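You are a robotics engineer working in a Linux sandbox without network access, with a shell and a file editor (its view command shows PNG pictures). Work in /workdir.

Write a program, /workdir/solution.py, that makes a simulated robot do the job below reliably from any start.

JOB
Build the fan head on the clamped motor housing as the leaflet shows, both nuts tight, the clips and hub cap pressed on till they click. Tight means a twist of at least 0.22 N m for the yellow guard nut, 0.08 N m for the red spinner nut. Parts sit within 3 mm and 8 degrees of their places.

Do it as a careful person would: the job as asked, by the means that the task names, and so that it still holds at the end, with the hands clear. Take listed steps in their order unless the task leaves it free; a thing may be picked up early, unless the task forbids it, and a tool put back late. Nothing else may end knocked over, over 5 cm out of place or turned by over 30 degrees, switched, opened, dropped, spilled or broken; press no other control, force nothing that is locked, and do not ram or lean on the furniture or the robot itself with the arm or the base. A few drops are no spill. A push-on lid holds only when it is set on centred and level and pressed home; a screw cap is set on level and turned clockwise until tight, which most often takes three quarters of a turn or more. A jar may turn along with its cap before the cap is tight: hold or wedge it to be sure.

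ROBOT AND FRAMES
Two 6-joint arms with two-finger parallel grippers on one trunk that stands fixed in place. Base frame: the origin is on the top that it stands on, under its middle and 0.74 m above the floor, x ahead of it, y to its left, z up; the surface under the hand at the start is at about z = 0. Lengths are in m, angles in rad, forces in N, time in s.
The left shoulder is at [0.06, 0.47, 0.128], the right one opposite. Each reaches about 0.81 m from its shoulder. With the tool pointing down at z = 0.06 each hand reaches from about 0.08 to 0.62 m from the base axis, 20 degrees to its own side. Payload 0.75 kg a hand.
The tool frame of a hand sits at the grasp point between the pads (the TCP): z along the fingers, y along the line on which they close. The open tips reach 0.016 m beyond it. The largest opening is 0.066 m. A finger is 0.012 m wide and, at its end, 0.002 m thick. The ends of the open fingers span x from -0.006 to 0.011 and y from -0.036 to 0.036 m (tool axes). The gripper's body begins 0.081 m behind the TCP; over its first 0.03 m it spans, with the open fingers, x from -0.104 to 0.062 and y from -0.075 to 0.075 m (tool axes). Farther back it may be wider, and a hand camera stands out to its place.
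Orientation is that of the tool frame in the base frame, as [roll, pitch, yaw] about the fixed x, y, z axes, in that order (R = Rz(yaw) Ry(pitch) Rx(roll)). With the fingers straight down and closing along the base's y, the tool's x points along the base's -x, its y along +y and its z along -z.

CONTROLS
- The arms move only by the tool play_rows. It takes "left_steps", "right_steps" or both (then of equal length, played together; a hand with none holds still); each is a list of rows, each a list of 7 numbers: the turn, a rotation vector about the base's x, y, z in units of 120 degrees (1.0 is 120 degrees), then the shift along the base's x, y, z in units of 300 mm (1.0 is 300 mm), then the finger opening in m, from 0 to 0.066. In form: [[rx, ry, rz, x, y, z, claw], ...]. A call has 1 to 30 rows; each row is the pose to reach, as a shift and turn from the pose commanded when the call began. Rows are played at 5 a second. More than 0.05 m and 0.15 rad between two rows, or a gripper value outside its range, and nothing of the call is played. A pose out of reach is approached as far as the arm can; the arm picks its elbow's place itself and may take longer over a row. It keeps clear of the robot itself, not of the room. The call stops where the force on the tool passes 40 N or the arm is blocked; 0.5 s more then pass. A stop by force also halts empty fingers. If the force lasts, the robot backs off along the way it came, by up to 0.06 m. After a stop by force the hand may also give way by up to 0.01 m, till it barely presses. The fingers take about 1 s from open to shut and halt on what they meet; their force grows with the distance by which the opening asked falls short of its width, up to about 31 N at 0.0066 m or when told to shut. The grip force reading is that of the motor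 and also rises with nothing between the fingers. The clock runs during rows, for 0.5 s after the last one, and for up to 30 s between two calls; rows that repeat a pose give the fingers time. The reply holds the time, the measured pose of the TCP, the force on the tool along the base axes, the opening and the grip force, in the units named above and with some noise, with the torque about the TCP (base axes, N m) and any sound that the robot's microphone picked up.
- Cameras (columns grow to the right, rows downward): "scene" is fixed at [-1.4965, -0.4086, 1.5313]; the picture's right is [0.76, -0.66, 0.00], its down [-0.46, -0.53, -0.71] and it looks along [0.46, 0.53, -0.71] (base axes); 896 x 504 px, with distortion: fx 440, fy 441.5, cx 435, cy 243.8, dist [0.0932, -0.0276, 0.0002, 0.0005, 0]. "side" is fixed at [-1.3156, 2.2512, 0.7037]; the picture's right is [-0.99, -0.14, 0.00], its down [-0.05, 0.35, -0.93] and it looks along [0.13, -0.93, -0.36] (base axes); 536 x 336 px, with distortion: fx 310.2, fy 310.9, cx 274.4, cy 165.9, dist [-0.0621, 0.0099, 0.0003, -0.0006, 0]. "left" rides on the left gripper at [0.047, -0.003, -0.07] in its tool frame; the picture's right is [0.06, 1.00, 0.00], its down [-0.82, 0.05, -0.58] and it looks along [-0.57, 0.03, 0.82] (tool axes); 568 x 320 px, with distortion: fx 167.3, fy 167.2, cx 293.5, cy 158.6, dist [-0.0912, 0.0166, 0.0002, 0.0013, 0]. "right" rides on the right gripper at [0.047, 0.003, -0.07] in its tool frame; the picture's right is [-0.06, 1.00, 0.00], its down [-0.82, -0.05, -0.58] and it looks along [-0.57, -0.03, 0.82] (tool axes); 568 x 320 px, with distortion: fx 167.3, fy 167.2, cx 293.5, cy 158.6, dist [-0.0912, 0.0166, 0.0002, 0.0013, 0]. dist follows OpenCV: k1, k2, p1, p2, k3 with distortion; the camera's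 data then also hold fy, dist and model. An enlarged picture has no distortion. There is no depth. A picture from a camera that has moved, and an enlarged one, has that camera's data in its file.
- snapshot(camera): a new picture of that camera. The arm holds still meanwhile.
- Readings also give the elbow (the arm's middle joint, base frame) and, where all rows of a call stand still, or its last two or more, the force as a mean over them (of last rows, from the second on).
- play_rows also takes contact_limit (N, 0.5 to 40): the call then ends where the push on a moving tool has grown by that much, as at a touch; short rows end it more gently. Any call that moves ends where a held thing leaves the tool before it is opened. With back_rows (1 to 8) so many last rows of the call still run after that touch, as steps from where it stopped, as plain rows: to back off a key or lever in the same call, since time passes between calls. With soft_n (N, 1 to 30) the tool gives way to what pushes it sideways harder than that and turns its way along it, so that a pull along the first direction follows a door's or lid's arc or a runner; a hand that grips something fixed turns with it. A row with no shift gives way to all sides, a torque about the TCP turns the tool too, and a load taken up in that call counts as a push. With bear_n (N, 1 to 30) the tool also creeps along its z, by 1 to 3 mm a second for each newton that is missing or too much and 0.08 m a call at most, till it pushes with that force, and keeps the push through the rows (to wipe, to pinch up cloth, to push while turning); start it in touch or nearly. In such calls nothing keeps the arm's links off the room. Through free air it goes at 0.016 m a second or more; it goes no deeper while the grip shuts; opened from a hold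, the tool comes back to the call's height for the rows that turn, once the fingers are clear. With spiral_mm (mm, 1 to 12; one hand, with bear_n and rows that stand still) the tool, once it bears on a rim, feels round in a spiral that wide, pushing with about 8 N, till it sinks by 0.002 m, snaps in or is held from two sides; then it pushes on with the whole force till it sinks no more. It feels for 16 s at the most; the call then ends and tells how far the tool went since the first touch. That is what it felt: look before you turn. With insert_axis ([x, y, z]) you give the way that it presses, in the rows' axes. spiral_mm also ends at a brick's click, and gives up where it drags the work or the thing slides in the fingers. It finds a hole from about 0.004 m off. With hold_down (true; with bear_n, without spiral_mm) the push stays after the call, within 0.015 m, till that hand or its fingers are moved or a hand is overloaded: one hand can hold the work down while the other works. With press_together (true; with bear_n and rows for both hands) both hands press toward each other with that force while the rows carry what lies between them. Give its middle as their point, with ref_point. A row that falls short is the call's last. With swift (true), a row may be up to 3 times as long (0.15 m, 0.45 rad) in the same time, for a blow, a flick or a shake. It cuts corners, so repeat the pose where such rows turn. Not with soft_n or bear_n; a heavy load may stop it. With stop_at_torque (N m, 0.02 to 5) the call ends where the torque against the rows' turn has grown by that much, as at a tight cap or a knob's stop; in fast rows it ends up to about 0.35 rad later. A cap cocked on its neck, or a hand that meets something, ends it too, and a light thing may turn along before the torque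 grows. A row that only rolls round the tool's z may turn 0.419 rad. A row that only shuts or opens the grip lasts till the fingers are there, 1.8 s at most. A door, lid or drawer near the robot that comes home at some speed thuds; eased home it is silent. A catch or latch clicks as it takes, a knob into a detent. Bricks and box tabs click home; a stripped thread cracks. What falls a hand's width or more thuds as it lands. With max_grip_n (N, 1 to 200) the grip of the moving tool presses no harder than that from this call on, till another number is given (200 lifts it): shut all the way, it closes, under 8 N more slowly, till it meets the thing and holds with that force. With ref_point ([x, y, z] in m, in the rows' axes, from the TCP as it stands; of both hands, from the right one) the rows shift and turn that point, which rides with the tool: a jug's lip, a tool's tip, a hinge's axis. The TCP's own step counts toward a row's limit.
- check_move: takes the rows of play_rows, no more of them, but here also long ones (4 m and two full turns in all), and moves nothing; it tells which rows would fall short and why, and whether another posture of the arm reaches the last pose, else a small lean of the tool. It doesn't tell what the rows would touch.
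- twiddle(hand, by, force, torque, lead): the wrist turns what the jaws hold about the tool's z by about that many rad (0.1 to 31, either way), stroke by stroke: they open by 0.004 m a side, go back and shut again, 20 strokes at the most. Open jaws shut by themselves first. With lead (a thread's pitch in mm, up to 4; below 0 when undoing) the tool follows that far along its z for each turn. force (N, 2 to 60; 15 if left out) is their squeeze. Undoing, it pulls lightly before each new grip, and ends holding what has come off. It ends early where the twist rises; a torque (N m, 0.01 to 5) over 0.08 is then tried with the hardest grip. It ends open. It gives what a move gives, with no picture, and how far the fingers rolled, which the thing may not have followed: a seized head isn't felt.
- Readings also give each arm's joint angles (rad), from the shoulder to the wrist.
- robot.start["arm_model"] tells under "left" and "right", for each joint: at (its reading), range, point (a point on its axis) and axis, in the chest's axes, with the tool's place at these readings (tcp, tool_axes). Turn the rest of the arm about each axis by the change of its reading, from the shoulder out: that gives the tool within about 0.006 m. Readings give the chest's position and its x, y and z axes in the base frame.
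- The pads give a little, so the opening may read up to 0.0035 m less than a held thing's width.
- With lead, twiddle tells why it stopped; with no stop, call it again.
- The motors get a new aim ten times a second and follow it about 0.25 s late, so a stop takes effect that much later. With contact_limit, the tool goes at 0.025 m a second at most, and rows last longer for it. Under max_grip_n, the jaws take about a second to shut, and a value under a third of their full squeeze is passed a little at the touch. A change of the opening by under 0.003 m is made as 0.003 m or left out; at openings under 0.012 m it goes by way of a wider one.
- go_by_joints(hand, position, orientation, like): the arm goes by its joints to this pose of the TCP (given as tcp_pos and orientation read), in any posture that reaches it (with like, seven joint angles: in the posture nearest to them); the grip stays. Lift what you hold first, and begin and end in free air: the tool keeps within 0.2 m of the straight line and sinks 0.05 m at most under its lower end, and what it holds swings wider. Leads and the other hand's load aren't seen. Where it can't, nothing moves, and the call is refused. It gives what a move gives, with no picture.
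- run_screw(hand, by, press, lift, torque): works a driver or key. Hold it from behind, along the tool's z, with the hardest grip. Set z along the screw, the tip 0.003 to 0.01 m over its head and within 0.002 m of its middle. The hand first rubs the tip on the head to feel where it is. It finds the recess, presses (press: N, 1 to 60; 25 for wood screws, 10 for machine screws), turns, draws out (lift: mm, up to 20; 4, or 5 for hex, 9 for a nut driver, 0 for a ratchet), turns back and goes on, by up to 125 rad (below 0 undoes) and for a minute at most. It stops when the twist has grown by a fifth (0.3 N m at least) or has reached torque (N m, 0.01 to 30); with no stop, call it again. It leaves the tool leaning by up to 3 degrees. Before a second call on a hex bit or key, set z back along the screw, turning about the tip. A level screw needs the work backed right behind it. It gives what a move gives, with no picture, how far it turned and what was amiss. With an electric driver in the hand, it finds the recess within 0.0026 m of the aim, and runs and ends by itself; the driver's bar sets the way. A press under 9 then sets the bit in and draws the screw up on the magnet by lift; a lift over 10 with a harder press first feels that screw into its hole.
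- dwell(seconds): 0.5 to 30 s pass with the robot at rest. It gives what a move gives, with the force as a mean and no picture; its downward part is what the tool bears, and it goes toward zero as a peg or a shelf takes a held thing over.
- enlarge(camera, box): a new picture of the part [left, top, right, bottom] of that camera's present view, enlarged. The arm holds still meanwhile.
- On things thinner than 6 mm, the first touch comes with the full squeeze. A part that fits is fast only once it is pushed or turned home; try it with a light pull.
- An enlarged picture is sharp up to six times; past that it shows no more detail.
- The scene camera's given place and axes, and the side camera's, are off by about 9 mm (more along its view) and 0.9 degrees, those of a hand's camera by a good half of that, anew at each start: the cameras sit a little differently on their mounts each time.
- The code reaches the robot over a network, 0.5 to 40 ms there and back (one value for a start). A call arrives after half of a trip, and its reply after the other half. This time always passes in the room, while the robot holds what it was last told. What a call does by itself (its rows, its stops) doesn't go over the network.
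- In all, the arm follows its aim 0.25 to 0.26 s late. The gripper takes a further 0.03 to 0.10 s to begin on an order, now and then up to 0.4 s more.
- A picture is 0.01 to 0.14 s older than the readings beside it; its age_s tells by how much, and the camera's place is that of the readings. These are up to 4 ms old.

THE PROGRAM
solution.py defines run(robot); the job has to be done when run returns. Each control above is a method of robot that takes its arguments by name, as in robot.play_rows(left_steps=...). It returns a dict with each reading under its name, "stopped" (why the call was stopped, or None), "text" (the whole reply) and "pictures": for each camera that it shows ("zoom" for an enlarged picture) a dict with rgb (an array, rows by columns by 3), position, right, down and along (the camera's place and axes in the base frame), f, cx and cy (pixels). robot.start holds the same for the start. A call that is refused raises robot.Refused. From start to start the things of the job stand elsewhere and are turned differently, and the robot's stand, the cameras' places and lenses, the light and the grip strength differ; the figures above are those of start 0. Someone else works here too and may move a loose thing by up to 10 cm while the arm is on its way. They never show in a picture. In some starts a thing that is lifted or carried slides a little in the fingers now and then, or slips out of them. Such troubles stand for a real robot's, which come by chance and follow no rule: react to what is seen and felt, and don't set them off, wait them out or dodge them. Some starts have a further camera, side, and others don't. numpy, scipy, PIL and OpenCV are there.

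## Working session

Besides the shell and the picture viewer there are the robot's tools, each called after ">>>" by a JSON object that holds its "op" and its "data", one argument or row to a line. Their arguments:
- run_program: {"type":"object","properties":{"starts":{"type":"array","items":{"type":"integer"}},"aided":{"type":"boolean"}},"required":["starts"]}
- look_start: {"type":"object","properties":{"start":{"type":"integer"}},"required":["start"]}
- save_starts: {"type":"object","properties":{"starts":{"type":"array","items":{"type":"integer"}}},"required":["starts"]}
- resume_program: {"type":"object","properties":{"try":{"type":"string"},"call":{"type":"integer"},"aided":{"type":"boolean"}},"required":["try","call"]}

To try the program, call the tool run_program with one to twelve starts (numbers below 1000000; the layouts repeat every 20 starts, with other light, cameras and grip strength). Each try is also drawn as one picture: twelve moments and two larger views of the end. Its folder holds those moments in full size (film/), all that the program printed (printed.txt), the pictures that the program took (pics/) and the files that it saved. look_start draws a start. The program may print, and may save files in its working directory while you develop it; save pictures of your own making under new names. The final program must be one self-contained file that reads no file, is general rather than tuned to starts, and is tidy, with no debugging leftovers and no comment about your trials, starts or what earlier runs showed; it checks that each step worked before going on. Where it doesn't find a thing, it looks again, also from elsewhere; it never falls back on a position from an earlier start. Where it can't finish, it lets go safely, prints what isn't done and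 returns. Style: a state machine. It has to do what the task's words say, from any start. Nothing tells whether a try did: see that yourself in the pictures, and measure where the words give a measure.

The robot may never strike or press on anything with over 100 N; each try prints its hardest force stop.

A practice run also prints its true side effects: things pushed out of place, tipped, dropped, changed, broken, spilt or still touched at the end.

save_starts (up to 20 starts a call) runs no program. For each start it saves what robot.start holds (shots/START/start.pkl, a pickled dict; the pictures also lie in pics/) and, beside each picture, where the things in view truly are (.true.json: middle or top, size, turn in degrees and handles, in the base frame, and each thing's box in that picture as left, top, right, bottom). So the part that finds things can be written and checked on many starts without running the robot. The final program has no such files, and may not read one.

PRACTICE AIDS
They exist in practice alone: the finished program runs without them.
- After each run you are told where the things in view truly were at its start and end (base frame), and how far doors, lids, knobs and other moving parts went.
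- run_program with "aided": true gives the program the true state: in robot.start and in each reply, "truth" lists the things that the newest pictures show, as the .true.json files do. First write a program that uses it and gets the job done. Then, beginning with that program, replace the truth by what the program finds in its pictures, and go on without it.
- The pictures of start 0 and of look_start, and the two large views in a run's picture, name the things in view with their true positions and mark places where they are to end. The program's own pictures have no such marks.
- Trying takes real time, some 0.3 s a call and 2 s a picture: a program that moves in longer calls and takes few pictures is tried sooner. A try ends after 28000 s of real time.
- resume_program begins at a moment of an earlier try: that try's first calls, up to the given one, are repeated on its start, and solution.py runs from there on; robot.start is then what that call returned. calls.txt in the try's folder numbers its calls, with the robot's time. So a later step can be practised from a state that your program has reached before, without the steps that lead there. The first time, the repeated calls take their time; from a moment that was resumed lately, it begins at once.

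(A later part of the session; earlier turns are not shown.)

```bash
cd /workdir && ls && wc -l src/*.py && cat src/i_job.py
```

```text
dev
pics
runs
shots
solution.py
src
src_v1
src_v2
start0
   195 src/a_base.py
   461 src/b_shapes.py
   183 src/c_fit.py
   145 src/d_world.py
   281 src/e_arm.py
   160 src/f_bench.py
   182 src/g_eyes.py
   205 src/h_plan.py
   319 src/i_job.py
  2131 total

# ---------------------------------------------------------------- the job

class Job:
    """The state machine: each state is a method that does one step, checks it and returns the next state."""
    ATTEMPTS = 8        # troubles and detours allowed for one part
    STROKE = 2.6        # the wrist rolls from minus this to plus this

    def __init__(self, robot):
        self.leaflet, self.housing = Part(Leaflet()), Part(Housing())
        motor, self.rear = Part(Motor(), 1, self.housing), Part(RearGuard(), 2, self.housing)
        rotor, self.front = Part(Rotor(), 4, motor), Part(FrontGuard(), 6, self.rear)
        self.pins = [Part(Pin(), 2, self.rear, (quarter + 0.5) * math.pi / 2) for quarter in range(4)]
        self.parts = [motor, self.rear, Part(GuardNut(), 3, self.housing), rotor, Part(SpinnerNut(), 5, rotor), self.front,
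                      *(Part(Clip(), 7, pin) for pin in self.pins), Part(HubCap(), 8, self.front)]
        self.landmarks = [self.housing, self.rear, rotor, self.front]
        self.robot, self.bench = robot, Bench(robot, [self.leaflet, self.housing, *self.parts])
        self.eyes, self.planner = Eyes(self.bench), Planner(self.bench)
        self.uncalibrated = list(self.bench.arms)
        self.move, self.turned = None, np.eye(4)
        self.attempts = 0

    def run(self):
        state = self.survey
        while state:
            try:
                state = state()
            except (Trouble, self.robot.Refused, np.linalg.LinAlgError) as trouble:
                print(f'{state.__name__}: {trouble}')
                self.attempts += 3 if state in (self.survey, self.choose) else 1
                state = self.recover if self.attempts < 2 * self.ATTEMPTS else self.finish

    # ------------------------------------------------------------ what the states share

    @property
    def arm(self):
        return self.move.arm

    @property
    def part(self):
        return self.move.part

    @property
    def target(self):
        return (self.part.seat if self.move.station.seat else self.move.station.frame) @ self.turned

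    @property
    def height(self):
        """How far the held part is above its target."""
        return (self.arm.tool @ self.arm.held.in_tool)[2, 3] - self.target[2, 3]

    def aim(self, height):
        """The pose of the tool that holds the part at this height above its target."""
        return raised(self.target, height) @ inverse(self.arm.held.in_tool)

    def check_hold(self, *changes):
        if not self.arm.held.fills(self.arm.width):
            raise Trouble(f'the {self.part.shape.name} is not in the fingers')
        self.eyes.regard(self.arm, *(changes or (Eyes.STAYED, Eyes.SLID)))

    def take_bearings(self):
        """Measures the newest large thing of the fan, or the pin that a clip is to go on, from where the hand is."""
        base = self.part.base
        return self.eyes.look(self.arm, base if base in self.pins else [part for part in self.landmarks if part.mounted][-1])

    def find_pin(self):
        """Measures the pin afresh, as the guards can turn a little, with the held clip out of the line of sight."""
        arm, pin = self.arm, self.part.base
        self.bench.mate(pin, self.rear.seat @ pin.place, rise=0.0006, tilt=0.005)
        pin.mounted = True
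        for ahead in (0.018, 0.03):
            arm.glide(arm.eased(pose(-heading(yaw_of(arm.tool)) * ahead) @ self.aim(0.02 + ahead)))
            if self.take_bearings():
                return arm.glide(arm.eased(self.aim(0.03)))
        raise Trouble('the pin for the clip is not to be seen')

    def blame(self, trouble):
        """Notes how the tool stood, so that the next plan takes another way."""
        self.part.mishaps.append(self.arm.tool)
        return Trouble(trouble)

    # ------------------------------------------------------------ finding and choosing

    def survey(self):
        """Finds the large things and calibrates both arms on them."""
        for arm in self.uncalibrated:
            self.eyes.look_at_fingers(arm)
        self.eyes.search([self.leaflet, self.housing, self.front, self.rear])
        for arm in sorted(self.uncalibrated, key=lambda arm: abs(arm.tool[1, 3])):
            if not self.eyes.calibrate(arm, self.housing, [self.front, self.rear]):
                self.bench.world.discard(arm.calibration)
                for part in (self.housing, self.front, self.rear):
                    self.bench.forget(part)
                raise Trouble(f'the {arm.side} camera did not see the housing and a guard well')
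            self.uncalibrated.remove(arm)
        return self.choose

    def choose(self):
        left = [part for part in self.parts if not part.mounted]
        if not left or self.attempts >= self.ATTEMPTS:
            return self.finish
        self.eyes.search(sorted(left, key=lambda part: -part.shape.size))
        due = self.planner.allot([part for part in left if part.step == left[0].step])
        small = [part for part in left if part not in (self.rear, self.front)]
        move = (due is self.rear and self.planner.clear_up(small)) or self.planner.plan(due)
        if move.part is None:
            self.bench.forget(due)
            raise Trouble(f'no hand can take the {due.shape.name} to its seat')
        self.move, self.turned = move, np.eye(4)
        return self.measure if due is self.front and move.station.seat else self.approach

    def measure(self):
        """Finds anew how the rear guard is turned on its key, as its pins are to meet the eyes of the front guard."""
        self.bench.make_way(self.arm)
        self.bench.mate(self.rear, self.housing.thing.frame @ self.rear.thing.anchor, rise=0.0006, tilt=0.005)
        if sum(self.eyes.circle(self.arm, self.rear, 0.11, (-1.0, 0.0, 1.0))) < 2:
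            raise Trouble('the pins of the rear guard are not to be seen')
        return self.approach

    # ------------------------------------------------------------ picking up

    def approach(self):
        """Comes down to just above the part, and makes sure on the way that it is still there."""
        arm, part, shape = self.arm, self.part, self.part.shape
        proud = shape.top - shape.hold.floor
        self.bench.make_way(arm)
        self.bench.travel(arm, self.move.short_of_grip(self.move.depth or 0.035 + max(proud, 0.4 * shape.size)), shape.hold.opening)
        if self.eyes.find(arm, part):
            arm.glide(self.move.short_of_grip(min(proud, 0.012) + (0.012 if self.move.depth else 0.006)))
            if self.eyes.find(arm, part):
                return self.grasp if self.move.source else self.tamp
        self.bench.forget(part)
        raise Trouble(f'the {shape.name} is not where it was')

    def grasp(self):
        arm, part = self.arm, self.part
        if not arm.settle(part.thing.frame @ self.move.grip, (0, 0, Fingers.tip), 0.0015):
            self.bench.forget(part)
            raise self.blame(f'the fingers did not get down to the {part.shape.name}')
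        arm.set_fingers(0.0)
        lodged = part.lodged
        arm.held, arm.heard, part.fastened = Held(part, arm), '', False
        self.bench.forget(part)
        self.check_hold(Eyes.GRIPPED, Eyes.KNOCKED)
        if lodged and self.move.station.seat and (part.shape.fit.thread or part.shape.fit.snaps):
            return self.fasten
        return self.lift

    def lift(self):
        """Lifts the part, sideways out from under the fan if need be."""
        arm, hold = self.arm, self.part.shape.hold
        hull, obstacles = self.bench.hull(arm), self.move.source.obstacles
        if self.move.depth:
            arm.glide(arm.eased(withdrawn(arm.tool, self.move.depth)))
        away = (arm.tool[:3, 3] - self.housing.thing.position) * [1, 1, 0]
        outs = [pose(away / length(away) * shift) @ raised(arm.tool, 0.012) for shift in (0, 0.02, 0.04, 0.06)]
        out = max(outs, key=lambda tool: min(0.01, headroom(apply(tool, hull), obstacles)))
        if out is not outs[0] and arm.tool[2, 3] < self.rear.seat[2, 3]:
            arm.glide(outs[0])
            arm.glide(out)
        arm.glide(arm.eased(raised(arm.tool, 0.02 + 0.45 * hold.out)))
        self.check_hold()
        return self.carry

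    # ------------------------------------------------------------ putting in place

    def carry(self):
        arm, station = self.arm, self.move.station
        effort, self.turned = station.best_turn(arm)
        if effort == math.inf:
            self.turned = np.eye(4)
            raise Trouble(f'the {self.part.shape.name} cannot be put in place as it is held')
        self.bench.travel(arm, arm.eased(self.aim(station.rise + 0.012)))
        self.check_hold()
        return self.insert if station.seat else self.set_down

    def set_down(self):
        self.attempts += 1
        self.arm.glide(self.aim(0.005))
        self.arm.feel_down(self.aim(-0.001))
        return self.release

    def insert(self):
        """Lines the part up over its mate and lowers it; where it sits up on a rim, tries again a little aside."""
        arm, fit = self.arm, self.part.shape.fit
        changes = [Eyes.STAYED, Eyes.SLID]
        for aside in [np.zeros(3)] * 2 + [heading(angle) * 0.0012 for angle in (0, 3.14, 1.57, 4.71)]:
            if self.part.base in self.pins:
                self.find_pin()
            arm.glide(self.aim(fit.mouth + 0.005))
            self.check_hold(*changes)
            self.take_bearings()
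            hover = pose(aside) @ self.aim(max(self.height, fit.mouth + 0.003))
            if length(step_between(hover, arm.tool) * [1, 1, 1, 0.1, 0.1, 0.1]) > 0.0025:
                arm.glide(raised(hover, 0.002), 0.003)
            arm.trim(hover, arm.held.in_tool[:3, 3], 0.0005)
            arm.feel_down(pose(aside) @ self.aim(fit.rest), fit.mouth - fit.rest - 0.003)
            if self.height < fit.rest + (0.003 if fit.snaps else 0.002):
                return self.fasten
            changes = [Eyes.STAYED, Eyes.SLID, Eyes.KNOCKED]
        raise self.blame(f'the {self.part.shape.name} does not go on')

    def fasten(self):
        fit = self.part.shape.fit
        self.part.fastened = not (fit.thread or fit.snaps)
        return self.screw if fit.thread else self.press if fit.snaps else self.release

    def press(self):
        """Presses the part home as it is held, as long as it does not slide in the fingers."""
        self.part.fastened = self.arm.press((8, 12, 15, 18, 20, 22, 24), self.aim(-0.002)[2, 3])
        return self.release

    def tamp(self):
        """Presses the part home with the shut finger tips, which bear more than a grip does; more briskly each time."""
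        arm, part = self.arm, self.part
        goal = part.thing.frame @ self.move.grip
        arm.heard = ''
        arm.set_fingers(0.0)
        arm.glide(raised(goal, 0.005))
        arm.trim(goal, apply(inverse(self.move.grip), UP * part.shape.top), 0.0005)
        arm.feel_down(raised(goal, -0.002))
        part.fastened |= arm.press(range(12, 37, 4 * min(1 + len(part.mishaps), 3)), goal[2, 3] - 0.008)
        part.mishaps.append(goal)
        self.bench.mate(part, part.seat)
        arm.glide(arm.eased(raised(arm.tool, 0.016)))
        arm.set_fingers(part.shape.hold.opening)
        return self.verify

    def screw(self):
        """Runs the nut down stroke by stroke, with a new grip for each, and tightens it."""
        arm, shape = self.arm, self.part.shape
        thread, height = shape.fit.thread, min(self.height, shape.fit.rest)
        grip_height = -(inverse(arm.held.in_tool)[2, 3])
        sense = -np.sign(arm.chain.forward(arm.angles)[1][5, 5])
        for _ in range(math.ceil(shape.fit.rest / thread.pitch * math.pi / self.STROKE) + 4):
            start = arm.angles[5]
            ran_free = arm.roll(sense * self.STROKE, thread.pitch * abs(sense * self.STROKE - start) / (2 * math.pi), stop_at_torque=thread.snug)
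            height = max(0.0, height - thread.pitch * abs(arm.angles[5] - start) / (2 * math.pi))
            if not ran_free and self.tighten(sense):
                self.part.fastened = True
                break
            arm.push(0)
            arm.set_fingers(shape.hold.opening)
            arm.track([np.r_[arm.angles[:5], angle] for angle in np.linspace(arm.angles[5], -sense * self.STROKE, 40)[1:]])
            goal = tool_pose(self.target[:3, 3] + UP * (height - grip_height), yaw_of(arm.tool) + math.pi)
            arm.settle(goal, (0, 0, Fingers.tip), 0.0008)
            arm.set_fingers(0.0)
            if not arm.held.fills(arm.width):
                raise Trouble(f'the {shape.name} is not in the fingers')
        arm.push(0)
        return self.release

    def tighten(self, sense):
        """Winds the wrist on in small steps; tells whether the twist rose as high as it has to."""
        arm, thread = self.arm, self.part.shape.fit.thread
        twists = [0.0]
        while len(twists) < 16 and np.mean(twists[-2:]) < thread.aim and abs(arm.angles[5]) < self.STROKE + 0.15:
            twists.append(arm.wind(sense * 0.02))
        return max(np.convolve(twists, [0.5, 0.5])) > thread.enough

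    def release(self):
        arm, part, shape = self.arm, self.part, self.part.shape
        frame = arm.tool @ arm.held.in_tool
        arm.set_fingers(min(shape.hold.width + 0.008, arm.OPEN))
        arm.held = None
        if self.move.station.seat:
            height = 0.0 if part.fastened else np.clip(frame[2, 3] - self.target[2, 3], 0.002, shape.fit.mouth)
            self.bench.mate(part, level_pose(*self.target[:3, 3] + UP * height, yaw_of(self.target if shape.keyed else frame)))
        else:
            self.bench.put(part, level_pose(*frame[:2, 3], 0.0, yaw_of(frame)), shift=0.002, spin=0.06)
        arm.glide(arm.eased(raised(arm.tool, max(shape.top - shape.hold.floor, 0.3 * shape.size) + 0.012)))
        return self.verify

    def verify(self):
        """Looks whether the part has stayed where it was left, and whether that is its place."""
        arm, part = self.arm, self.part
        if not self.eyes.inspect(arm, part):
            self.bench.forget(part)
            raise Trouble(f'the {part.shape.name} is not where it was left')
        if self.move.station.seat:
            if not part.fastened or not part.sits(0.002) or length(part.thing.frame[:2, 2]) > 0.07:
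                raise Trouble(f'the {part.shape.name} is not home')
            part.mounted, self.attempts = True, 0
        return self.choose

    # ------------------------------------------------------------ when something is amiss, and at the end

    def recover(self):
        """Sets down what is still held, to grip it anew, or else takes the open hand up and away."""
        if self.move is None:
            return self.survey if self.uncalibrated else self.choose
        arm = self.arm
        arm.push(0)
        if arm.held and arm.held.fills(arm.width):
            self.move.station = self.planner.stowage(arm)
            return self.carry
        if arm.held:
            self.part.last_seen, arm.held = arm.tool[:3, 3], None
        arm.set_fingers(max(arm.opening, self.part.shape.hold.opening))
        arm.glide(arm.eased(withdrawn(arm.tool, self.move.depth) if self.move.depth else raised(arm.tool, 0.04)))
        self.move = None
        return self.choose

    def finish(self):
        for arm in self.bench.arms:
            try:
                if arm.held:
                    arm.feel_down(raised(arm.tool, -(arm.tool @ arm.held.in_tool)[2, 3]), 0.36)
                    arm.set_fingers(arm.OPEN)
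                    arm.held = None
                self.bench.park(arm)
            except (Trouble, self.robot.Refused) as trouble:
                print(trouble)
        left = [part.shape.name for part in self.parts if not part.mounted]
        print('Not mounted: ' + ', '.join(left) if left else 'The fan head is built.')


def run(robot):
    Job(robot).run()
```

```bash
cd /workdir && cat src/e_arm.py
```

```text
# ---------------------------------------------------------------- moving an arm

class Trouble(Exception):
    """A step did not go as it should."""


def tool_pose(position, facing, lean=0.0):
    """The fingers point down, or lean out by `lean` the way that the camera is facing."""
    return pose(position, pointing_down(facing) @ turn([0, -lean, 0]))


def raised(frame, height):
    return pose(UP * height) @ frame


def withdrawn(tool, distance):
    return tool @ pose(-UP * distance)


class Arm:
    """One arm: moves the true tool to true poses in spite of soft, sticking joints."""
    OPEN = 0.066
    UPPER, FORE, HAND, CROOK = 0.306, 0.300, 0.200, 0.197     # links, and the upper arm's bend (rad)
    REACH = 0.596           # shoulder to wrist
    BEHIND = 0.025          # how far the upper arm may swing out beyond its foot
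    STIFFNESS = np.array([43.0, 265.0, 227.0, 10.0, 37.0, 10.0]) * 0.8      # N m per rad
    AIM_NOISE = np.diag([0.0007] * 3 + [0.002] * 3) ** 2

    def __init__(self, robot, side, world):
        self.robot, self.side = robot, side
        self.calibration = world.admit(Calibration(robot.start, side))
        self.chain = self.calibration.chain
        self.lens = View(robot.start['pictures'][side], self.calibration)
        self.lens.rgb, self.heard = None, ''
        self.note(robot.start)
        self.aimed, self.opening, self.held = self.angles, self.OPEN, None
        # Two sags and six frictions, learnt on the way together with the error of the commanded pose.
        self.give = np.array([0.052, 0.017, 0.0018, 0.032, 0.009, 0.003, 0.0038, 0.0022])
        self.doubt = np.diag(np.r_[[0.003] * 3, [0.006] * 3, 0.12 * self.give[:2], 0.25 * self.give[2:]]) ** 2
        self.commanded = self.chain.forward(self.command(self.angles))[0]

    def note(self, reply):
        rough = np.array(reply[self.side + '_joint angles'])[JOINTS]
        exact = self.chain.solve(tool_reading(reply, self.side), rough)
        self.angles = rough if exact is None or np.abs(exact - rough).max() > 0.01 else exact
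        self.width = reply[self.side + '_grip_width']
        self.wrench = np.r_[reply[self.side + '_contact_force'], reply[self.side + '_wrist_torque']]
        self.heard += str(reply.get('heard') or '')
        self.lens.angles, self.lens.opening = self.angles, self.width

    @property
    def tool(self):
        return self.calibration.tool(self.angles)

    # ------------------------------------------------------------ postures

    def polar(self, tool):
        """A tool pose as distance, bearing and height from the shoulder, roll and tilt."""
        x, y = tool[:2, 3] - self.chain.shoulder[:2]
        bearing = math.atan2(y, x)
        axes = turn(-UP * bearing) @ tool[:3, :3]
        tilt = np.cross(-UP, axes[:, 2])
        tilt *= math.asin(min(1.0, length(tilt))) / max(length(tilt), 1e-9)
        roll = yaw_of(turn(-tilt) @ axes @ pointing_down(0).T)
        return np.array([math.hypot(x, y), bearing, tool[2, 3], roll, tilt[0], tilt[1]])

    def from_polar(self, values):
        distance, bearing, height, roll = values[:4]
        position = self.chain.shoulder * [1, 1, 0] + heading(bearing) * distance + UP * height
        return pose(position, turn(UP * bearing) @ turn([values[4], values[5], 0]) @ pointing_down(roll))

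    def stretch(self, tool):
        """How far the wrist is from the shoulder, and how far the upper arm swings out sideways behind it."""
        wrist = tool[:3, 3] - self.HAND * tool[:3, 2] - self.chain.shoulder
        reach = length(wrist)
        cosine = (self.UPPER ** 2 + reach ** 2 - self.FORE ** 2) / (2 * self.UPPER * reach)
        rise = math.asin(wrist[2] / reach) + math.acos(min(1.0, cosine)) + self.CROOK
        return reach, self.UPPER * math.cos(rise) * wrist[1] / length(wrist[:2]) * np.sign(self.chain.shoulder[1])

    def strain(self, tool):
        """How awkward a pose is; infinite if the arm cannot take it."""
        reach, behind = self.stretch(tool)
        if not 0.19 < reach < self.REACH or behind > self.BEHIND + 0.02:
            return math.inf
        roll = abs(self.polar(tool)[3])
        if roll > 2.75:
            return math.inf
        return (max(0, reach - 0.56) / 0.03) ** 2 + (max(0, 0.3 - reach) / 0.1) ** 2 + (max(0, behind) / 0.03) ** 2 + 0.08 * roll ** 2

    def eased(self, tool):
        """The pose, leant as little as brings it within reach and keeps the upper arm in."""
        values = self.polar(tool)
        for _ in range(70):
            reach, behind = self.stretch(tool)
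            if reach < self.REACH and behind < self.BEHIND:
                break
            values[5] += -0.01 if reach > 0.5 else 0.01
            tool = self.from_polar(values)
        return tool

    def sweep(self, first, second, stride=0.035):
        """Poses from `first` (left out) to `second`, swept round the shoulder."""
        start, change = self.polar(first), self.polar(second) - self.polar(first)
        way = max(length(change[:3] * [1, start[0], 1]), 0.25 * (abs(change[1] + change[3]) + length(change[4:])))
        count = max(1, math.ceil(way / stride))
        return [self.from_polar(start + change * i / count) for i in range(1, count + 1)]

    def crossings(self, first, last):
        """Ways from one pose to another: the plain sweep, then with the hand drawn in for the swing."""
        ends = [self.polar(first), self.polar(last)]
        nearer = min(ends[0][0], ends[1][0])
        for radius in (None, nearer, max(nearer - 0.08, 0.22)):
            corners = [first, *(self.from_polar(np.r_[radius, end[1:]]) for end in ends if radius), last]
            yield [self.eased(tool) for tool in [first] + [tool for leg in zip(corners, corners[1:]) for tool in self.sweep(*leg)]]

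    # ------------------------------------------------------------ commands

    def slack(self, angles):
        """What `give` is multiplied by to tell each joint's sag and friction in this posture."""
        points = self.chain.forward(angles)[2][:, :2]
        lever = length(points[4] - points[1])
        sag, friction = np.zeros((2, 6, 8))
        sag[1, 0], sag[2, 1] = lever, length(points[4] - points[2])
        friction[:, 2:] = np.diag([1, lever + 0.156, 1, 1, 1, 1])
        return sag, friction

    def command(self, angles, ways=np.zeros(6)):
        """The command that leaves the joints at `angles` when they come there in the given directions."""
        sag, friction = self.slack(angles)
        return angles - sag @ self.give + ways * (friction @ self.give)

    def play(self, commands, opening, **options):
        """Plays commanded joint angles as rows; tells whether the robot played them to the end."""
        poses, last = [], self.commanded
        for command in commands:
            tool = self.chain.forward(command)[0]
            shift, spin = tool[:3, 3] - last[:3, 3], turn_vector(tool[:3, :3] @ last[:3, :3].T)
            parts = max(1, math.ceil(max(length(shift) / 0.048, length(spin) / 0.145)))
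            poses += [pose(last[:3, 3] + shift * i / parts, turn(spin * i / parts) @ last[:3, :3]) for i in range(1, parts + 1)]
            last = tool
        while poses:
            count = min(len(poses), 20 if 30 < len(poses) < 40 else 30)
            batch, poses, origin = poses[:count], poses[count:], self.commanded
            rows = [[*(turn_vector(tool[:3, :3] @ origin[:3, :3].T) / (2 * math.pi / 3)),
                     *((tool[:3, 3] - origin[:3, 3]) / 0.3), opening] for tool in batch]
            reply = self.robot.play_rows(**{self.side + '_steps': np.array(rows).tolist()}, **options)
            self.note(reply)
            self.commanded, self.opening = batch[-1], opening
            if reply['stopped'] or any('out of reach' in key for key in reply):
                self.lose_command()
                return False
        return True

    def lose_command(self):
        """The robot has changed its aim by itself, so that the arm stays where it is."""
        self.commanded = self.chain.forward(self.command(self.angles))[0]
        self.doubt[:6, :6] += np.diag([0.005] * 3 + [0.02] * 3) ** 2

    def track(self, path, opening=None, free=True, start=None):
        """Takes the joints through `path`, each led by its friction, and leaves them at ease."""
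        path = np.array([self.angles if start is None else start, *path])
        self.aimed = path[-1]
        ways = np.clip(np.diff(path, axis=0) * (len(path) - 1) / 0.0008, -1, 1)
        commands = [self.command(angles, way) for angles, way in zip(path[:-1], [ways[0], *ways])]
        commands += [self.command(path[-1] + left * (path[-2] - path[-1]), ways[-1]) for left in (0.4, 0.1, 0, 0)]
        done = self.play(commands + [self.command(path[-1])], self.opening if opening is None else opening)
        if done and free:
            self.learn(path, ways[-1])
        return done

    def learn(self, path, ways):
        """Refines sag, friction and the commanded pose from how far the joints ended off their aim."""
        tool, jacobian, _ = self.chain.forward(path[-1])
        sag, friction = self.slack(path[-1])
        back = np.linalg.inv(jacobian)
        slopes = np.hstack([back[:, :3], back[:, 3:] @ tool[:3, :3], sag - ways[:, None] * friction])
        stuck = (np.abs(ways) < 1) | (np.abs(path[-1] - path[max(0, len(path) - 4)]) < 0.003)
        noise = back @ self.AIM_NOISE @ back.T + np.diag(0.0004 + stuck * 2 * (friction @ self.give)) ** 2
        travel = min(np.abs(path[-1] - path[0]).max(), 1.0)
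        self.doubt[:6, :6] += np.diag([0.0001 + 0.0005 * travel] * 3 + [0.0002 + 0.0015 * travel] * 3) ** 2
        misses = self.angles - path[-1]
        weights = np.linalg.inv(slopes @ self.doubt @ slopes.T + noise)
        gain = self.doubt @ slopes.T @ weights / max(1.0, misses @ weights @ misses / 40)
        step = gain @ misses
        self.doubt -= gain @ slopes @ self.doubt
        self.commanded = pose(self.commanded[:3, 3] + step[:3], self.commanded[:3, :3] @ turn(step[3:6]))
        self.give = np.maximum(self.give + step[6:], 0.0005)

    def follow(self, tools, **options):
        path = [self.angles]
        for tool in tools:
            path.append(self.calibration.angles_for(tool, path[-1]))
            if path[-1] is None:
                raise Trouble(f'the {self.side} arm cannot reach a place on its way')
        return self.track(path[1:], **options)

    def glide(self, tool, stride=0.01, **options):
        return self.follow(self.sweep(self.tool, tool, stride), **options)

    def trim(self, goal, point, within=0.0003):
        """With the wrist alone, brings a point that rides with the tool right above its place at `goal`."""
        for _ in range(5):
            tool = self.tool
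            miss = np.r_[(apply(goal, point) - apply(tool, point))[:2], turn_vector(goal[:3, :3] @ tool[:3, :3].T)[2]]
            if length(miss * [1, 1, 0.1]) < within:
                break
            jacobian = self.chain.forward(self.angles + self.calibration.value[:6])[1][:, 3:]
            slopes = np.vstack([(jacobian[:3] - cross_matrix(tool[:3, :3] @ point) @ jacobian[3:])[:2], jacobian[5]])
            start = np.r_[self.aimed[:3], self.angles[3:]]
            self.track([start + np.r_[0, 0, 0, np.clip(np.linalg.solve(slopes, miss), -0.03, 0.03)]], start=start)

    def settle(self, goal, point, within):
        """Brings the tool to `goal` with the whole arm and then with the wrist; tells whether it is close to it."""
        for leeway in (0.0018, 0.0022, 0.0028, 0.0035):
            if length(goal[:3, 3] - self.tool[:3, 3]) > leeway:
                self.glide(goal, 0.005)
            if abs(goal[2, 3] - self.tool[2, 3]) < leeway:
                self.trim(goal, point, within)
                if abs(goal[2, 3] - self.tool[2, 3]) < leeway + 0.0005:
                    return True
        return False

    def feel_down(self, goal, careful=0.0):
        """Lowers the tool to `goal` or till it sinks no more, in shorter steps while it is more than `careful` above it."""
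        gap = self.tool[2, 3] - goal[2, 3]
        while gap > 0.001:
            self.glide(raised(goal, max(gap - (0.0055 if gap > careful else 0.009), -0.003)), 0.004, free=False)
            before, gap = gap, self.tool[2, 3] - goal[2, 3]
            if gap > before - 0.001:
                break

    def push(self, force):
        """Bears down with about this force, the elbow holding back by its friction; 0 leaves the arm at ease."""
        bend = self.chain.forward(self.angles)[1][2] * -force / self.STIFFNESS
        return self.play([self.command(self.angles + bend, np.sign(bend) * [0, 0, -1.4, 0, 0, 0])] * 2, self.opening)

    def press(self, forces, floor):
        """Bears down harder and harder till something clicks or the tool is down at `floor`; tells whether it clicked."""
        for force in forces:
            if 'snap' in self.heard or self.tool[2, 3] < floor or not self.push(force):
                break
        self.push(0)
        return 'snap' in self.heard

    def roll(self, angle, drop=0.0, **options):
        """Turns the last joint to `angle` while the shoulder lets the hand sink by `drop`."""
        change = np.array([0, -drop / self.chain.forward(self.angles)[1][2, 1], 0, 0, 0, angle - self.angles[5]])
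        count = max(1, math.ceil(abs(change[5]) / 0.14))
        ways = np.sign(change) * [0, 0.7, 0, 0, 0, 1]
        return self.play([self.command(self.angles + change * i / count, ways) for i in range(1, count + 1)], self.opening, **options)

    def wind(self, angle):
        """Winds the last joint's command on by a small angle; tells the twist that resists."""
        self.play([self.chain.solve(self.commanded, self.angles) + np.eye(6)[5] * angle] * 2, self.opening)
        return self.wrench[5]

    def set_fingers(self, opening):
        reply = self.robot.play_rows(**{self.side + '_steps': [[0.0] * 6 + [opening]] * 3})
        self.opening = opening
        self.note(reply)

    # ------------------------------------------------------------ pictures

    def picture(self, box=None):
        if box is None:
            reply = self.robot.snapshot(camera=self.side)
        else:
            reply = self.robot.enlarge(camera=self.side, box=[float(edge) for edge in box])
        picture = reply['pictures'][self.side if box is None else 'zoom']
        self.heard += str(reply.get('heard') or '')
        exact = self.chain.solve(camera_pose(picture) @ inverse(self.calibration.drawn_mount), self.angles)
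        return View(picture, self.calibration, self.angles if exact is None else exact, self.width)

    def close_up(self, pixels, zoom=6.0):
        """A picture, enlarged by `zoom` at most, that takes in the given pixels."""
        size = np.array([self.lens.width, self.lens.height], float)
        low, high = np.clip(pixels.min(0), 0, size), np.clip(pixels.max(0), 0, size)
        span = size * np.clip((1.08 * (high - low) / size).max(), 1 / np.clip(zoom, 1, 6), 1)
        corner = np.clip((low + high - span) / 2, 0, size - span)
        return self.picture(np.r_[corner, corner + span])
```

```bash
cd /workdir && cat src/a_base.py && cat src/b_shapes.py | head -250
```

```text
import functools
import itertools
import math
import operator

import cv2
import numpy as np

UP = np.array([0.0, 0.0, 1.0])
JOINTS = [0, 1, 3, 4, 5, 6]
EDGE_NOISE = 0.8    # px
RATING = operator.itemgetter(0)


# ---------------------------------------------------------------- poses

def turn(vector):
    return cv2.Rodrigues(np.asarray(vector, float))[0]


def turn_vector(matrix):
    return cv2.Rodrigues(np.ascontiguousarray(matrix))[0].ravel()


def pose(position=(0, 0, 0), rotation=None):
    result = np.eye(4)
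    result[:3, 3] = position
    if rotation is not None:
        result[:3, :3] = rotation
    return result


def level_pose(x, y, z, yaw=0.0):
    return pose((x, y, z), turn(UP * yaw))


def inverse(frame):
    back = frame[:3, :3].T
    return pose(-back @ frame[:3, 3], back)


def apply(frame, points):
    return np.asarray(points, float) @ frame[:3, :3].T + frame[:3, 3]


def nudged(frame, step):
    """The frame after a step (shift, turn) given in its own axes."""
    return frame @ pose(step[:3], turn(step[3:]))


def step_between(first, second):
    relative = inverse(first) @ second
    return np.r_[relative[:3, 3], turn_vector(relative[:3, :3])]


def cross_matrix(v):
    return np.array([[0, -v[2], v[1]], [v[2], 0, -v[0]], [-v[1], v[0], 0]])


def carry_step(frame):
    """Matrix that restates a small step, given in a frame's own axes, in its parent's axes."""
    result = np.zeros((6, 6))
    result[:3, :3] = result[3:, 3:] = frame[:3, :3]
    result[:3, 3:] = cross_matrix(frame[:3, 3]) @ frame[:3, :3]
    return result


def yaw_of(frame):
    return math.atan2(frame[1, 0], frame[0, 0])


def wrap(angle, period=2 * math.pi):
    return (angle + period / 2) % period - period / 2


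def heading(angle):
    return np.array([math.cos(angle), math.sin(angle), 0.0])


def length(vector):
    return float(np.linalg.norm(vector))


def box_distance(*beyond):
    """Distance from a box, given by how far points lie beyond its faces along each axis."""
    return np.sqrt(sum(np.maximum(axis, 0) ** 2 for axis in beyond)) + np.minimum(functools.reduce(np.maximum, beyond), 0)


def pointing_down(yaw):
    """Tool axes with the fingers straight down and the camera looking towards `yaw`."""
    return turn(UP * yaw) @ np.diag([-1.0, 1.0, -1.0])


def camera_pose(picture):
    axes = np.array([picture['right'], picture['down'], picture['along']]).T
    return pose(picture['position'], turn(turn_vector(axes)))


def tool_reading(reply, side):
    roll, pitch, yaw = reply[side + '_orientation']
    axes = turn([0, 0, yaw]) @ turn([0, pitch, 0]) @ turn([roll, 0, 0])
    return pose(reply[side + '_tcp_pos'], axes)


class Chain:
    """Kinematics of one arm."""

    def __init__(self, start, side):
        model = start['arm_model'][side]
        chest = np.array(start['chest position'])
        self.at = np.array(model['at'])[JOINTS]
        self.limits = np.array(model['range'])[JOINTS]
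        self.points = np.array(model['point'])[JOINTS] + chest
        axes = np.array(model['axis'])[JOINTS]
        self.axes = axes / np.linalg.norm(axes, axis=1)[:, None]
        self.tool = pose(np.array(model['tcp']) + chest, turn(turn_vector(np.array(model['tool_axes']).T)))
        self.shoulder = self.points[1]

    def forward(self, angles):
        """Tool pose, its Jacobian (base axes, about the TCP) and the joints' places."""
        rotation, shift = np.eye(3), np.zeros(3)
        axes, points = np.empty((6, 3)), np.empty((6, 3))
        for i in range(6):
            axes[i] = rotation @ self.axes[i]
            points[i] = rotation @ self.points[i] + shift
            rotation = rotation @ turn(self.axes[i] * (angles[i] - self.at[i]))
            shift = points[i] - rotation @ self.points[i]
        tool = pose(shift, rotation) @ self.tool
        arms = tool[:3, 3] - points
        sweeps = axes[:, [1, 2, 0]] * arms[:, [2, 0, 1]] - axes[:, [2, 0, 1]] * arms[:, [1, 2, 0]]
        return tool, np.vstack([sweeps.T, axes.T]), points

    def solve(self, tool, angles):
        """Joint angles near `angles` that give the tool pose, or None."""
        angles = np.array(angles, float)
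        for _ in range(40):
            now, jacobian, _ = self.forward(angles)
            miss = np.r_[tool[:3, 3] - now[:3, 3], turn_vector(tool[:3, :3] @ now[:3, :3].T)]
            if np.abs(miss).max() < 2e-5:
                return angles
            step = np.linalg.solve(jacobian.T @ jacobian + 1e-6 * np.eye(6), jacobian.T @ miss)
            angles += step * min(1.0, 0.4 / np.abs(step).max())
        return None


class View:
    """One picture of a hand camera, with the motor angles at which it was taken."""

    def __init__(self, picture, calibration=None, angles=None, opening=None):
        self.rgb = np.asarray(picture['rgb'], np.float32)
        self.height, self.width = self.rgb.shape[:2]
        self.focal = np.array([picture['f'], picture.get('fy', picture['f'])])
        self.centre = np.array([picture['cx'], picture['cy']])
        self.dist = picture.get('dist')
        self.calibration, self.angles, self.opening = calibration, angles, opening
        self.maps = {}

    @property
    def camera(self):
        return self.calibration.tool(self.angles) @ self.calibration.mount

    def project(self, points):
        """Pixels of points given in the camera's axes."""
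        flat = points[..., :2] / np.maximum(points[..., 2:], 1e-3)
        if self.dist is not None:
            k1, k2, p1, p2, _ = self.dist
            a, b = flat[..., 0], flat[..., 1]
            r2 = a * a + b * b
            gain = 1 + k1 * r2 + k2 * r2 * r2
            flat = np.stack([a * gain + 2 * p1 * a * b + p2 * (r2 + 2 * a * a),
                             b * gain + p1 * (r2 + 2 * b * b) + 2 * p2 * a * b], -1)
        return flat * self.focal + self.centre

    def rays(self, pixels):
        """Directions, in the camera's axes, of the given pixels."""
        pixels = np.asarray(pixels, float)
        flat = (pixels - self.centre) / self.focal
        ones = np.ones(flat.shape[:-1] + (1,))
        for _ in range(0 if self.dist is None else 12):
            flat = flat + (pixels - self.project(np.concatenate([flat, ones], -1))) / self.focal
        return np.concatenate([flat, ones], -1)

    def inside(self, pixels, margin=0.0):
        u, v = pixels[..., 0], pixels[..., 1]
        return (u >= margin) & (v >= margin) & (u <= self.width - 1 - margin) & (v <= self.height - 1 - margin)

    def sample(self, pixels, image=None):
        pixels = np.clip(pixels, -1e4, 1e4).astype(np.float32)
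        return cv2.remap(self.rgb if image is None else image, pixels[..., 0], pixels[..., 1],
                         cv2.INTER_LINEAR, borderMode=cv2.BORDER_REPLICATE)

    def smoothed(self, kind, blur=1.0):
        if kind not in self.maps:
            self.maps[kind] = colour_map(cv2.GaussianBlur(self.rgb, (0, 0), 0.7), kind).astype(np.float32)
        return cv2.GaussianBlur(self.maps[kind], (0, 0), 0.6 * blur)

# ---------------------------------------------------------------- shapes
# Each shape draws, in its own frame (origin under its middle, z up), the edges that an eye sees of it.
# An edge's kind names what its inner side has more of than its outer side; 'any' contrast will do for some.

class Outline:
    def __init__(self, eye):
        self.eye = eye
        self.pieces = []

    def add(self, points, along, outward, kind, seen=True):
        size = points.shape
        self.pieces.append((points, np.broadcast_to(along, size), np.broadcast_to(outward, size),
                            np.full(size[0], kind, object), np.broadcast_to(seen, size[0])))

    def ring(self, radius, z, kind, half=None, at=(0.0, 0.0), count=40, hole=False, where=None):
        """A level circle; `half` keeps only its 'near' or its 'far' side."""
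        angles = (np.arange(count) + 0.5) * 2 * math.pi / count
        radial = np.c_[np.cos(angles), np.sin(angles), np.zeros(count)]
        points = radial * radius + [at[0], at[1], z]
        sight = self.eye - points
        facing = np.sum(sight * radial, 1) / np.linalg.norm(sight, axis=1)
        seen = {None: True, 'near': facing > 0.08, 'far': facing < -0.01}[half]
        if where is not None:
            seen = seen & where(angles)
        self.add(points, np.cross(UP, radial), -radial if hole else radial, kind, seen)

    def line(self, first, second, outward, kind, count=8, seen=True):
        first, second = np.array(first, float), np.array(second, float)
        share = (np.arange(count)[:, None] + 0.5) / count
        self.add(first + share * (second - first), (second - first) / length(second - first), outward, kind, seen)

    def flanks(self, radius, low, high, kind, at=(0.0, 0.0), count=6):
        """The two side edges of an upright cylinder."""
        away = self.eye[:2] - at
        spread = math.acos(min(1.0, radius / max(length(away), 1e-6)))
        steep = length(away) - radius > 0.15 * abs(self.eye[2] - high)
        for side in (-1, 1):
            radial = heading(math.atan2(away[1], away[0]) + side * spread)
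            foot = radial * radius + [at[0], at[1], 0]
            self.line(foot + UP * low, foot + UP * high, radial, kind, count, steep)

    def drum(self, radius, height, kind, bevel=0.0):
        """The silhouette of a standing cylinder with a bevelled top edge."""
        self.ring(radius, height - bevel, kind, 'far')
        self.ring(radius, 0.0, kind, 'near')
        self.flanks(radius, 0.001, height - bevel - 0.001, kind)

    def arrays(self):
        return [np.concatenate(column) for column in zip(*self.pieces)]


def around(count, distance, angle, radius, low, high):
    """Upright cylinders, evenly spaced on a circle."""
    return [(*heading(angle + 2 * math.pi * i / count)[:2] * distance, radius, low, high) for i in range(count)]


def behind_cylinders(cylinders, eye, points, margin=0.0):
    """Which points lie behind one of the upright cylinders; all in the cylinders' frame."""
    hidden = np.zeros(len(points), bool)
    sight = eye - points
    rise = np.where(np.abs(sight[:, 2]) < 1e-6, 1e-6, sight[:, 2])
    for x, y, radius, low, high in cylinders:
        ends = (np.array([[low - margin], [high + margin]]) - points[:, 2]) / rise
        first, last = np.maximum(ends.min(0), 0), np.minimum(ends.max(0), 1)
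        offset = points[:, :2] - [x, y]
        nearest = -np.sum(offset * sight[:, :2], 1) / (np.sum(sight[:, :2] ** 2, 1) + 1e-12)
        gap = offset + np.clip(nearest, first, last)[:, None] * sight[:, :2]
        hidden |= (first < last) & (np.linalg.norm(gap, axis=1) < radius + margin)
    return hidden


def behind_block(faces, eye, points, margin=0.0):
    """Which points lie behind a convex block, whose faces are given as outward normal and distance."""
    faces = np.array(faces, float)
    pace = (points - eye) @ faces[:, :3].T + 1e-12
    meets = (faces[:, 3] + margin - faces[:, :3] @ eye) / pace
    return np.where(pace < 0, meets, 0).max(1) < np.where(pace > 0, meets, 1).min(1)


class Cue:
    """What gives a shape away from afar: a colour at some height, in rings (inner, outer, weight) round its middle."""

    def __init__(self, kind, height, *rings):
        self.kind, self.height, self.rings = kind, height, rings

    def stencil(self, x, y):
        radius = np.hypot(x, y)
        return [((inner <= radius) & (radius < outer), weight) for inner, outer, weight in self.rings]


class StripCue(Cue):
    """The same for a straight edge across x: the rings are strips, and the ends count, too."""

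    def __init__(self, kind, half, *strips):
        super().__init__(kind, 0.0, *strips)
        self.half = half

    def stencil(self, x, y):
        areas = [((near <= x) & (x < far) & (np.abs(y) < self.half), weight) for near, far, weight in self.rings]
        return areas + [((0 <= x) & (x < 0.02) & (np.abs(y - side * (self.half + 0.025)) < 0.015), -0.3) for side in (-1, 1)]


class Hold:
    """How a part is gripped: its width there, how low the finger tips may go, and how high they touch it."""

    def __init__(self, width, floor, depth, spare=0.012, out=0.0, sag=0.008):
        self.width, self.floor, self.depth = width, floor, depth
        self.out, self.sag = out, sag       # how far off its middle it is gripped, and how far it may then droop
        self.opening = min(width + spare, 0.066)


class Fit:
    """How a part goes on its base. `z`, `out` and `yaw` give its seat there, to within `play`. The other heights are
    above that seat: it is lowered from `clear`, meets its mate at `mouth`, and comes to `rest` before it is fastened."""

    def __init__(self, z, mouth, clear=0.0, rest=0.0, out=0.0, yaw=0.0, play=0.0007, thread=None, snaps=False):
        self.z, self.out, self.yaw, self.play = z, out, yaw, play
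        self.mouth, self.clear, self.rest = mouth, max(mouth, clear), rest
        self.thread, self.snaps = thread, snaps


class Thread:
    """A nut's pitch, and the twists as the wrist reads them: that end its run, that will do, and that is aimed at."""

    def __init__(self, pitch, snug, enough, aim):
        self.pitch, self.snug, self.enough, self.aim = pitch, snug, enough, aim


class Shape:
    period = None   # turn about z after which it looks the same; None if it is round
    solids = ()     # upright cylinders (x, y, radius, low, high) that hide its own edges
    bulk = ()       # upright cylinders that enclose it
    keyed = None    # turn about z after which it fits its seat again; None if it fits at any turn
    fit = None
    rough = 0.00015     # how far its true edges stray from the drawn ones

    def hide(self, eye, points, margin=0.0):
        """Which of the points, given in its frame, lie behind it."""
        return behind_cylinders(self.solids or self.bulk, eye, points, margin)

    def distance(self, points):
        """How far each of the points, given in its frame, is from it."""
        x, y, radius, low, high = np.array(self.bulk).T[:, :, None]
        aside = np.sqrt((points[:, 0] - x) ** 2 + (points[:, 1] - y) ** 2) - radius
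        return box_distance(aside, np.maximum(points[:, 2] - high, low - points[:, 2])).min(0)


class Housing(Shape):
    name = 'motor housing'
    period = math.pi
    board_x, board_y, board_z = 0.0596, 0.0697, 0.0133
    radius, shoulder = 0.0356, 0.0688
    bore, neck, top = 0.0153, 0.0188, 0.0857
    size = 0.085
    cue = Cue('pale', shoulder, (0, 0.034, 1), (0.048, 0.062, -1))
    solids = ([(0, 0, 0.034, 0.045, 0.071), (0, 0, 0.032, 0.015, 0.045), (0, 0, 0.0185, 0.073, 0.086), (0.040, 0, 0.018, 0.030, 0.058)]
              + [(x, y, 0.013, 0.015, 0.042) for x in (-0.01, 0.01) for y in (-0.044, 0.044)])
    bulk = [(0, 0, radius, 0, 0.072), (0, 0, neck, 0, top), (0.036, 0, 0.02, 0.028, 0.06)]
    clamp = (0.018, 0.057, 0.042)

    def distance(self, points):
        boxes = [box_distance(*(np.abs(points) - half).T) for half in ((self.board_x, self.board_y, self.board_z), self.clamp)]
        return np.min([*boxes, super().distance(points)], 0)

    def draw(self, out):
        x, y, z = self.board_x, self.board_y, self.board_z
        for side in (-1, 1):
            out.line((side * x, -y, z), (side * x, y, z), (side, 0, 0), 'bright', 20)
            out.line((-x, side * y, z), (x, side * y, z), (0, side, 0), 'bright', 20)
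        out.ring(self.radius, self.shoulder, 'white', 'far', count=56, where=lambda a: np.cos(a) < 0.85)
        out.ring(self.radius, self.shoulder, 'white', 'near', count=40, where=lambda a: np.cos(a) < 0.85)
        out.ring(self.bore, self.top, 'white', hole=True, count=32)


class RearGuard(Shape):
    name = 'grey rear guard'
    period = keyed = math.pi / 2
    plate, plate_z, hole = 0.041, 0.0036, 0.0206
    rim_in, rim_out, rim_z = 0.0922, 0.0966, 0.0307
    tab_end, tab_half, tab_z = 0.1159, 0.0089, 0.0302
    pin_ring, pin_radius, pin_top, top = 0.107, 0.003, 0.044, 0.044
    size = 0.118
    cue = Cue('pale', 0.02, (0, 0.016, -0.3), (0.026, 0.098, 1.6), (0.106, 0.125, -1.3))
    bulk = ([(0, 0, rim_out, 0, rim_z)] + around(4, pin_ring, math.pi / 4, 0.011, 0.026, tab_z)
            + around(4, pin_ring, math.pi / 4, pin_radius, tab_z, pin_top))
    hold = Hold(rim_out - rim_in, 0.0205, 0.009, out=(rim_in + rim_out) / 2, sag=0.12)
    fit = Fit(0.070, 0.0157, clear=0.0555)

    def hide(self, eye, points, margin=0.0):
        """The plate hides what lies under it, but for its hole."""
        share = (self.plate_z - points[:, 2:]) / (eye[2] - points[:, 2:] + 1e-12)
        crossing = points + share * (eye - points)
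        return ((share[:, 0] > 0) & (np.hypot(crossing[:, 0], crossing[:, 1]) < self.plate + margin)
                & (np.abs(crossing[:, :2]).max(1) > self.hole - margin))

    def draw(self, out):
        def between_tabs(angles):
            return np.abs(wrap(angles - math.pi / 4, math.pi / 2)) > 0.14
        out.ring(self.rim_out, self.rim_z, 'white', 'far', count=96, where=between_tabs)
        out.ring(self.rim_out, self.rim_z, 'white', 'near', count=64, where=between_tabs)
        out.ring(self.rim_in, self.rim_z, 'white', count=64, hole=True)
        for quarter in range(4):
            normal, side = heading(quarter * math.pi / 2), heading((quarter + 1) * math.pi / 2)
            middle = normal * self.hole + UP * self.plate_z
            out.line(middle - side * 0.018, middle + side * 0.018, -normal, 'white', 8)
            radial, across = heading((quarter + 0.5) * math.pi / 2), heading((quarter + 1.5) * math.pi / 2)
            root, end = radial * (self.rim_out + 0.003) + UP * self.tab_z, radial * self.tab_end + UP * self.tab_z
            out.line(end - across * 0.007, end + across * 0.007, radial, 'white', 4)
            for sign in (-1, 1):
                edge = sign * across * self.tab_half
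                out.line(root + edge, end + edge - radial * 0.001, sign * across, 'white', 5)


class FrontGuard(Shape):
    name = 'white front guard'
    period = keyed = math.pi / 2
    rim_out, rim_z, rim_low = 0.0966, 0.0059, 0.0053
    eye_ring, eye_out, eye_in, eye_z = 0.107, 0.009, 0.0036, 0.0036
    boss, boss_low, boss_edge, top = 0.0168, 0.040, 0.049, 0.051
    size = 0.117
    cue = Cue('pale', 0.02, (0, 0.025, 0.3), (0.026, 0.094, 1.0), (0.106, 0.125, -1.3))
    solids = ((0, 0, 0.085, 0.008, 0.022), (0, 0, 0.06, 0.022, 0.036), (0, 0, 0.0165, 0.042, 0.050))
    bulk = ([(0, 0, rim_out, 0, 0.012), (0, 0, 0.093, 0, 0.022), (0, 0, 0.084, 0, 0.030), (0, 0, 0.068, 0, 0.037),
             (0, 0, 0.045, 0, boss_low), (0, 0, boss, 0, top)] + around(4, eye_ring, math.pi / 4, eye_out, 0, eye_z))
    hold = Hold(2 * boss, 0.0425, 0.006)
    fit = Fit(0.031, 0.013, clear=0.031)

    def draw(self, out):
        def between_eyes(angles):
            return np.abs(wrap(angles - math.pi / 4, math.pi / 2)) > 0.1
        out.ring(self.rim_out, self.rim_z, 'white', 'far', count=80, where=between_eyes)
        out.ring(self.rim_out, self.rim_low, 'white', 'near', count=80, where=between_eyes)
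        out.ring(self.boss, self.boss_edge, 'white', 'near', count=32)
        for quarter in range(4):
            angle = (quarter + 0.5) * math.pi / 2
            at = heading(angle)[:2] * self.eye_ring
            out.ring(self.eye_out, self.eye_z, 'white', at=at, count=16, where=lambda a: np.cos(a - angle) > -0.6)
            out.ring(self.eye_in, self.eye_z, 'white', at=at, count=10, hole=True)


class Pin(Shape):
    """A pin of the rear guard in an eye of the front guard; its origin is on the eye, and its x points outward."""
    name = 'guard pin'
    period = 2 * math.pi
    size, top, tab_end, tab_half, tab_top, tab_low = 0.01, 0.0094, 0.009, 0.0091, -0.0048, -0.0078
    eye_in, eye_out, eye_low, rough = 0.0038, 0.009, -0.004, 0.00025
    solids = ((0, 0, 0.0026, 0.0003, top), (0, 0, 0.0084, -0.0035, -0.0005))
    fit = Fit(0.035, 0.0, out=RearGuard.pin_ring, play=0.0018)
```

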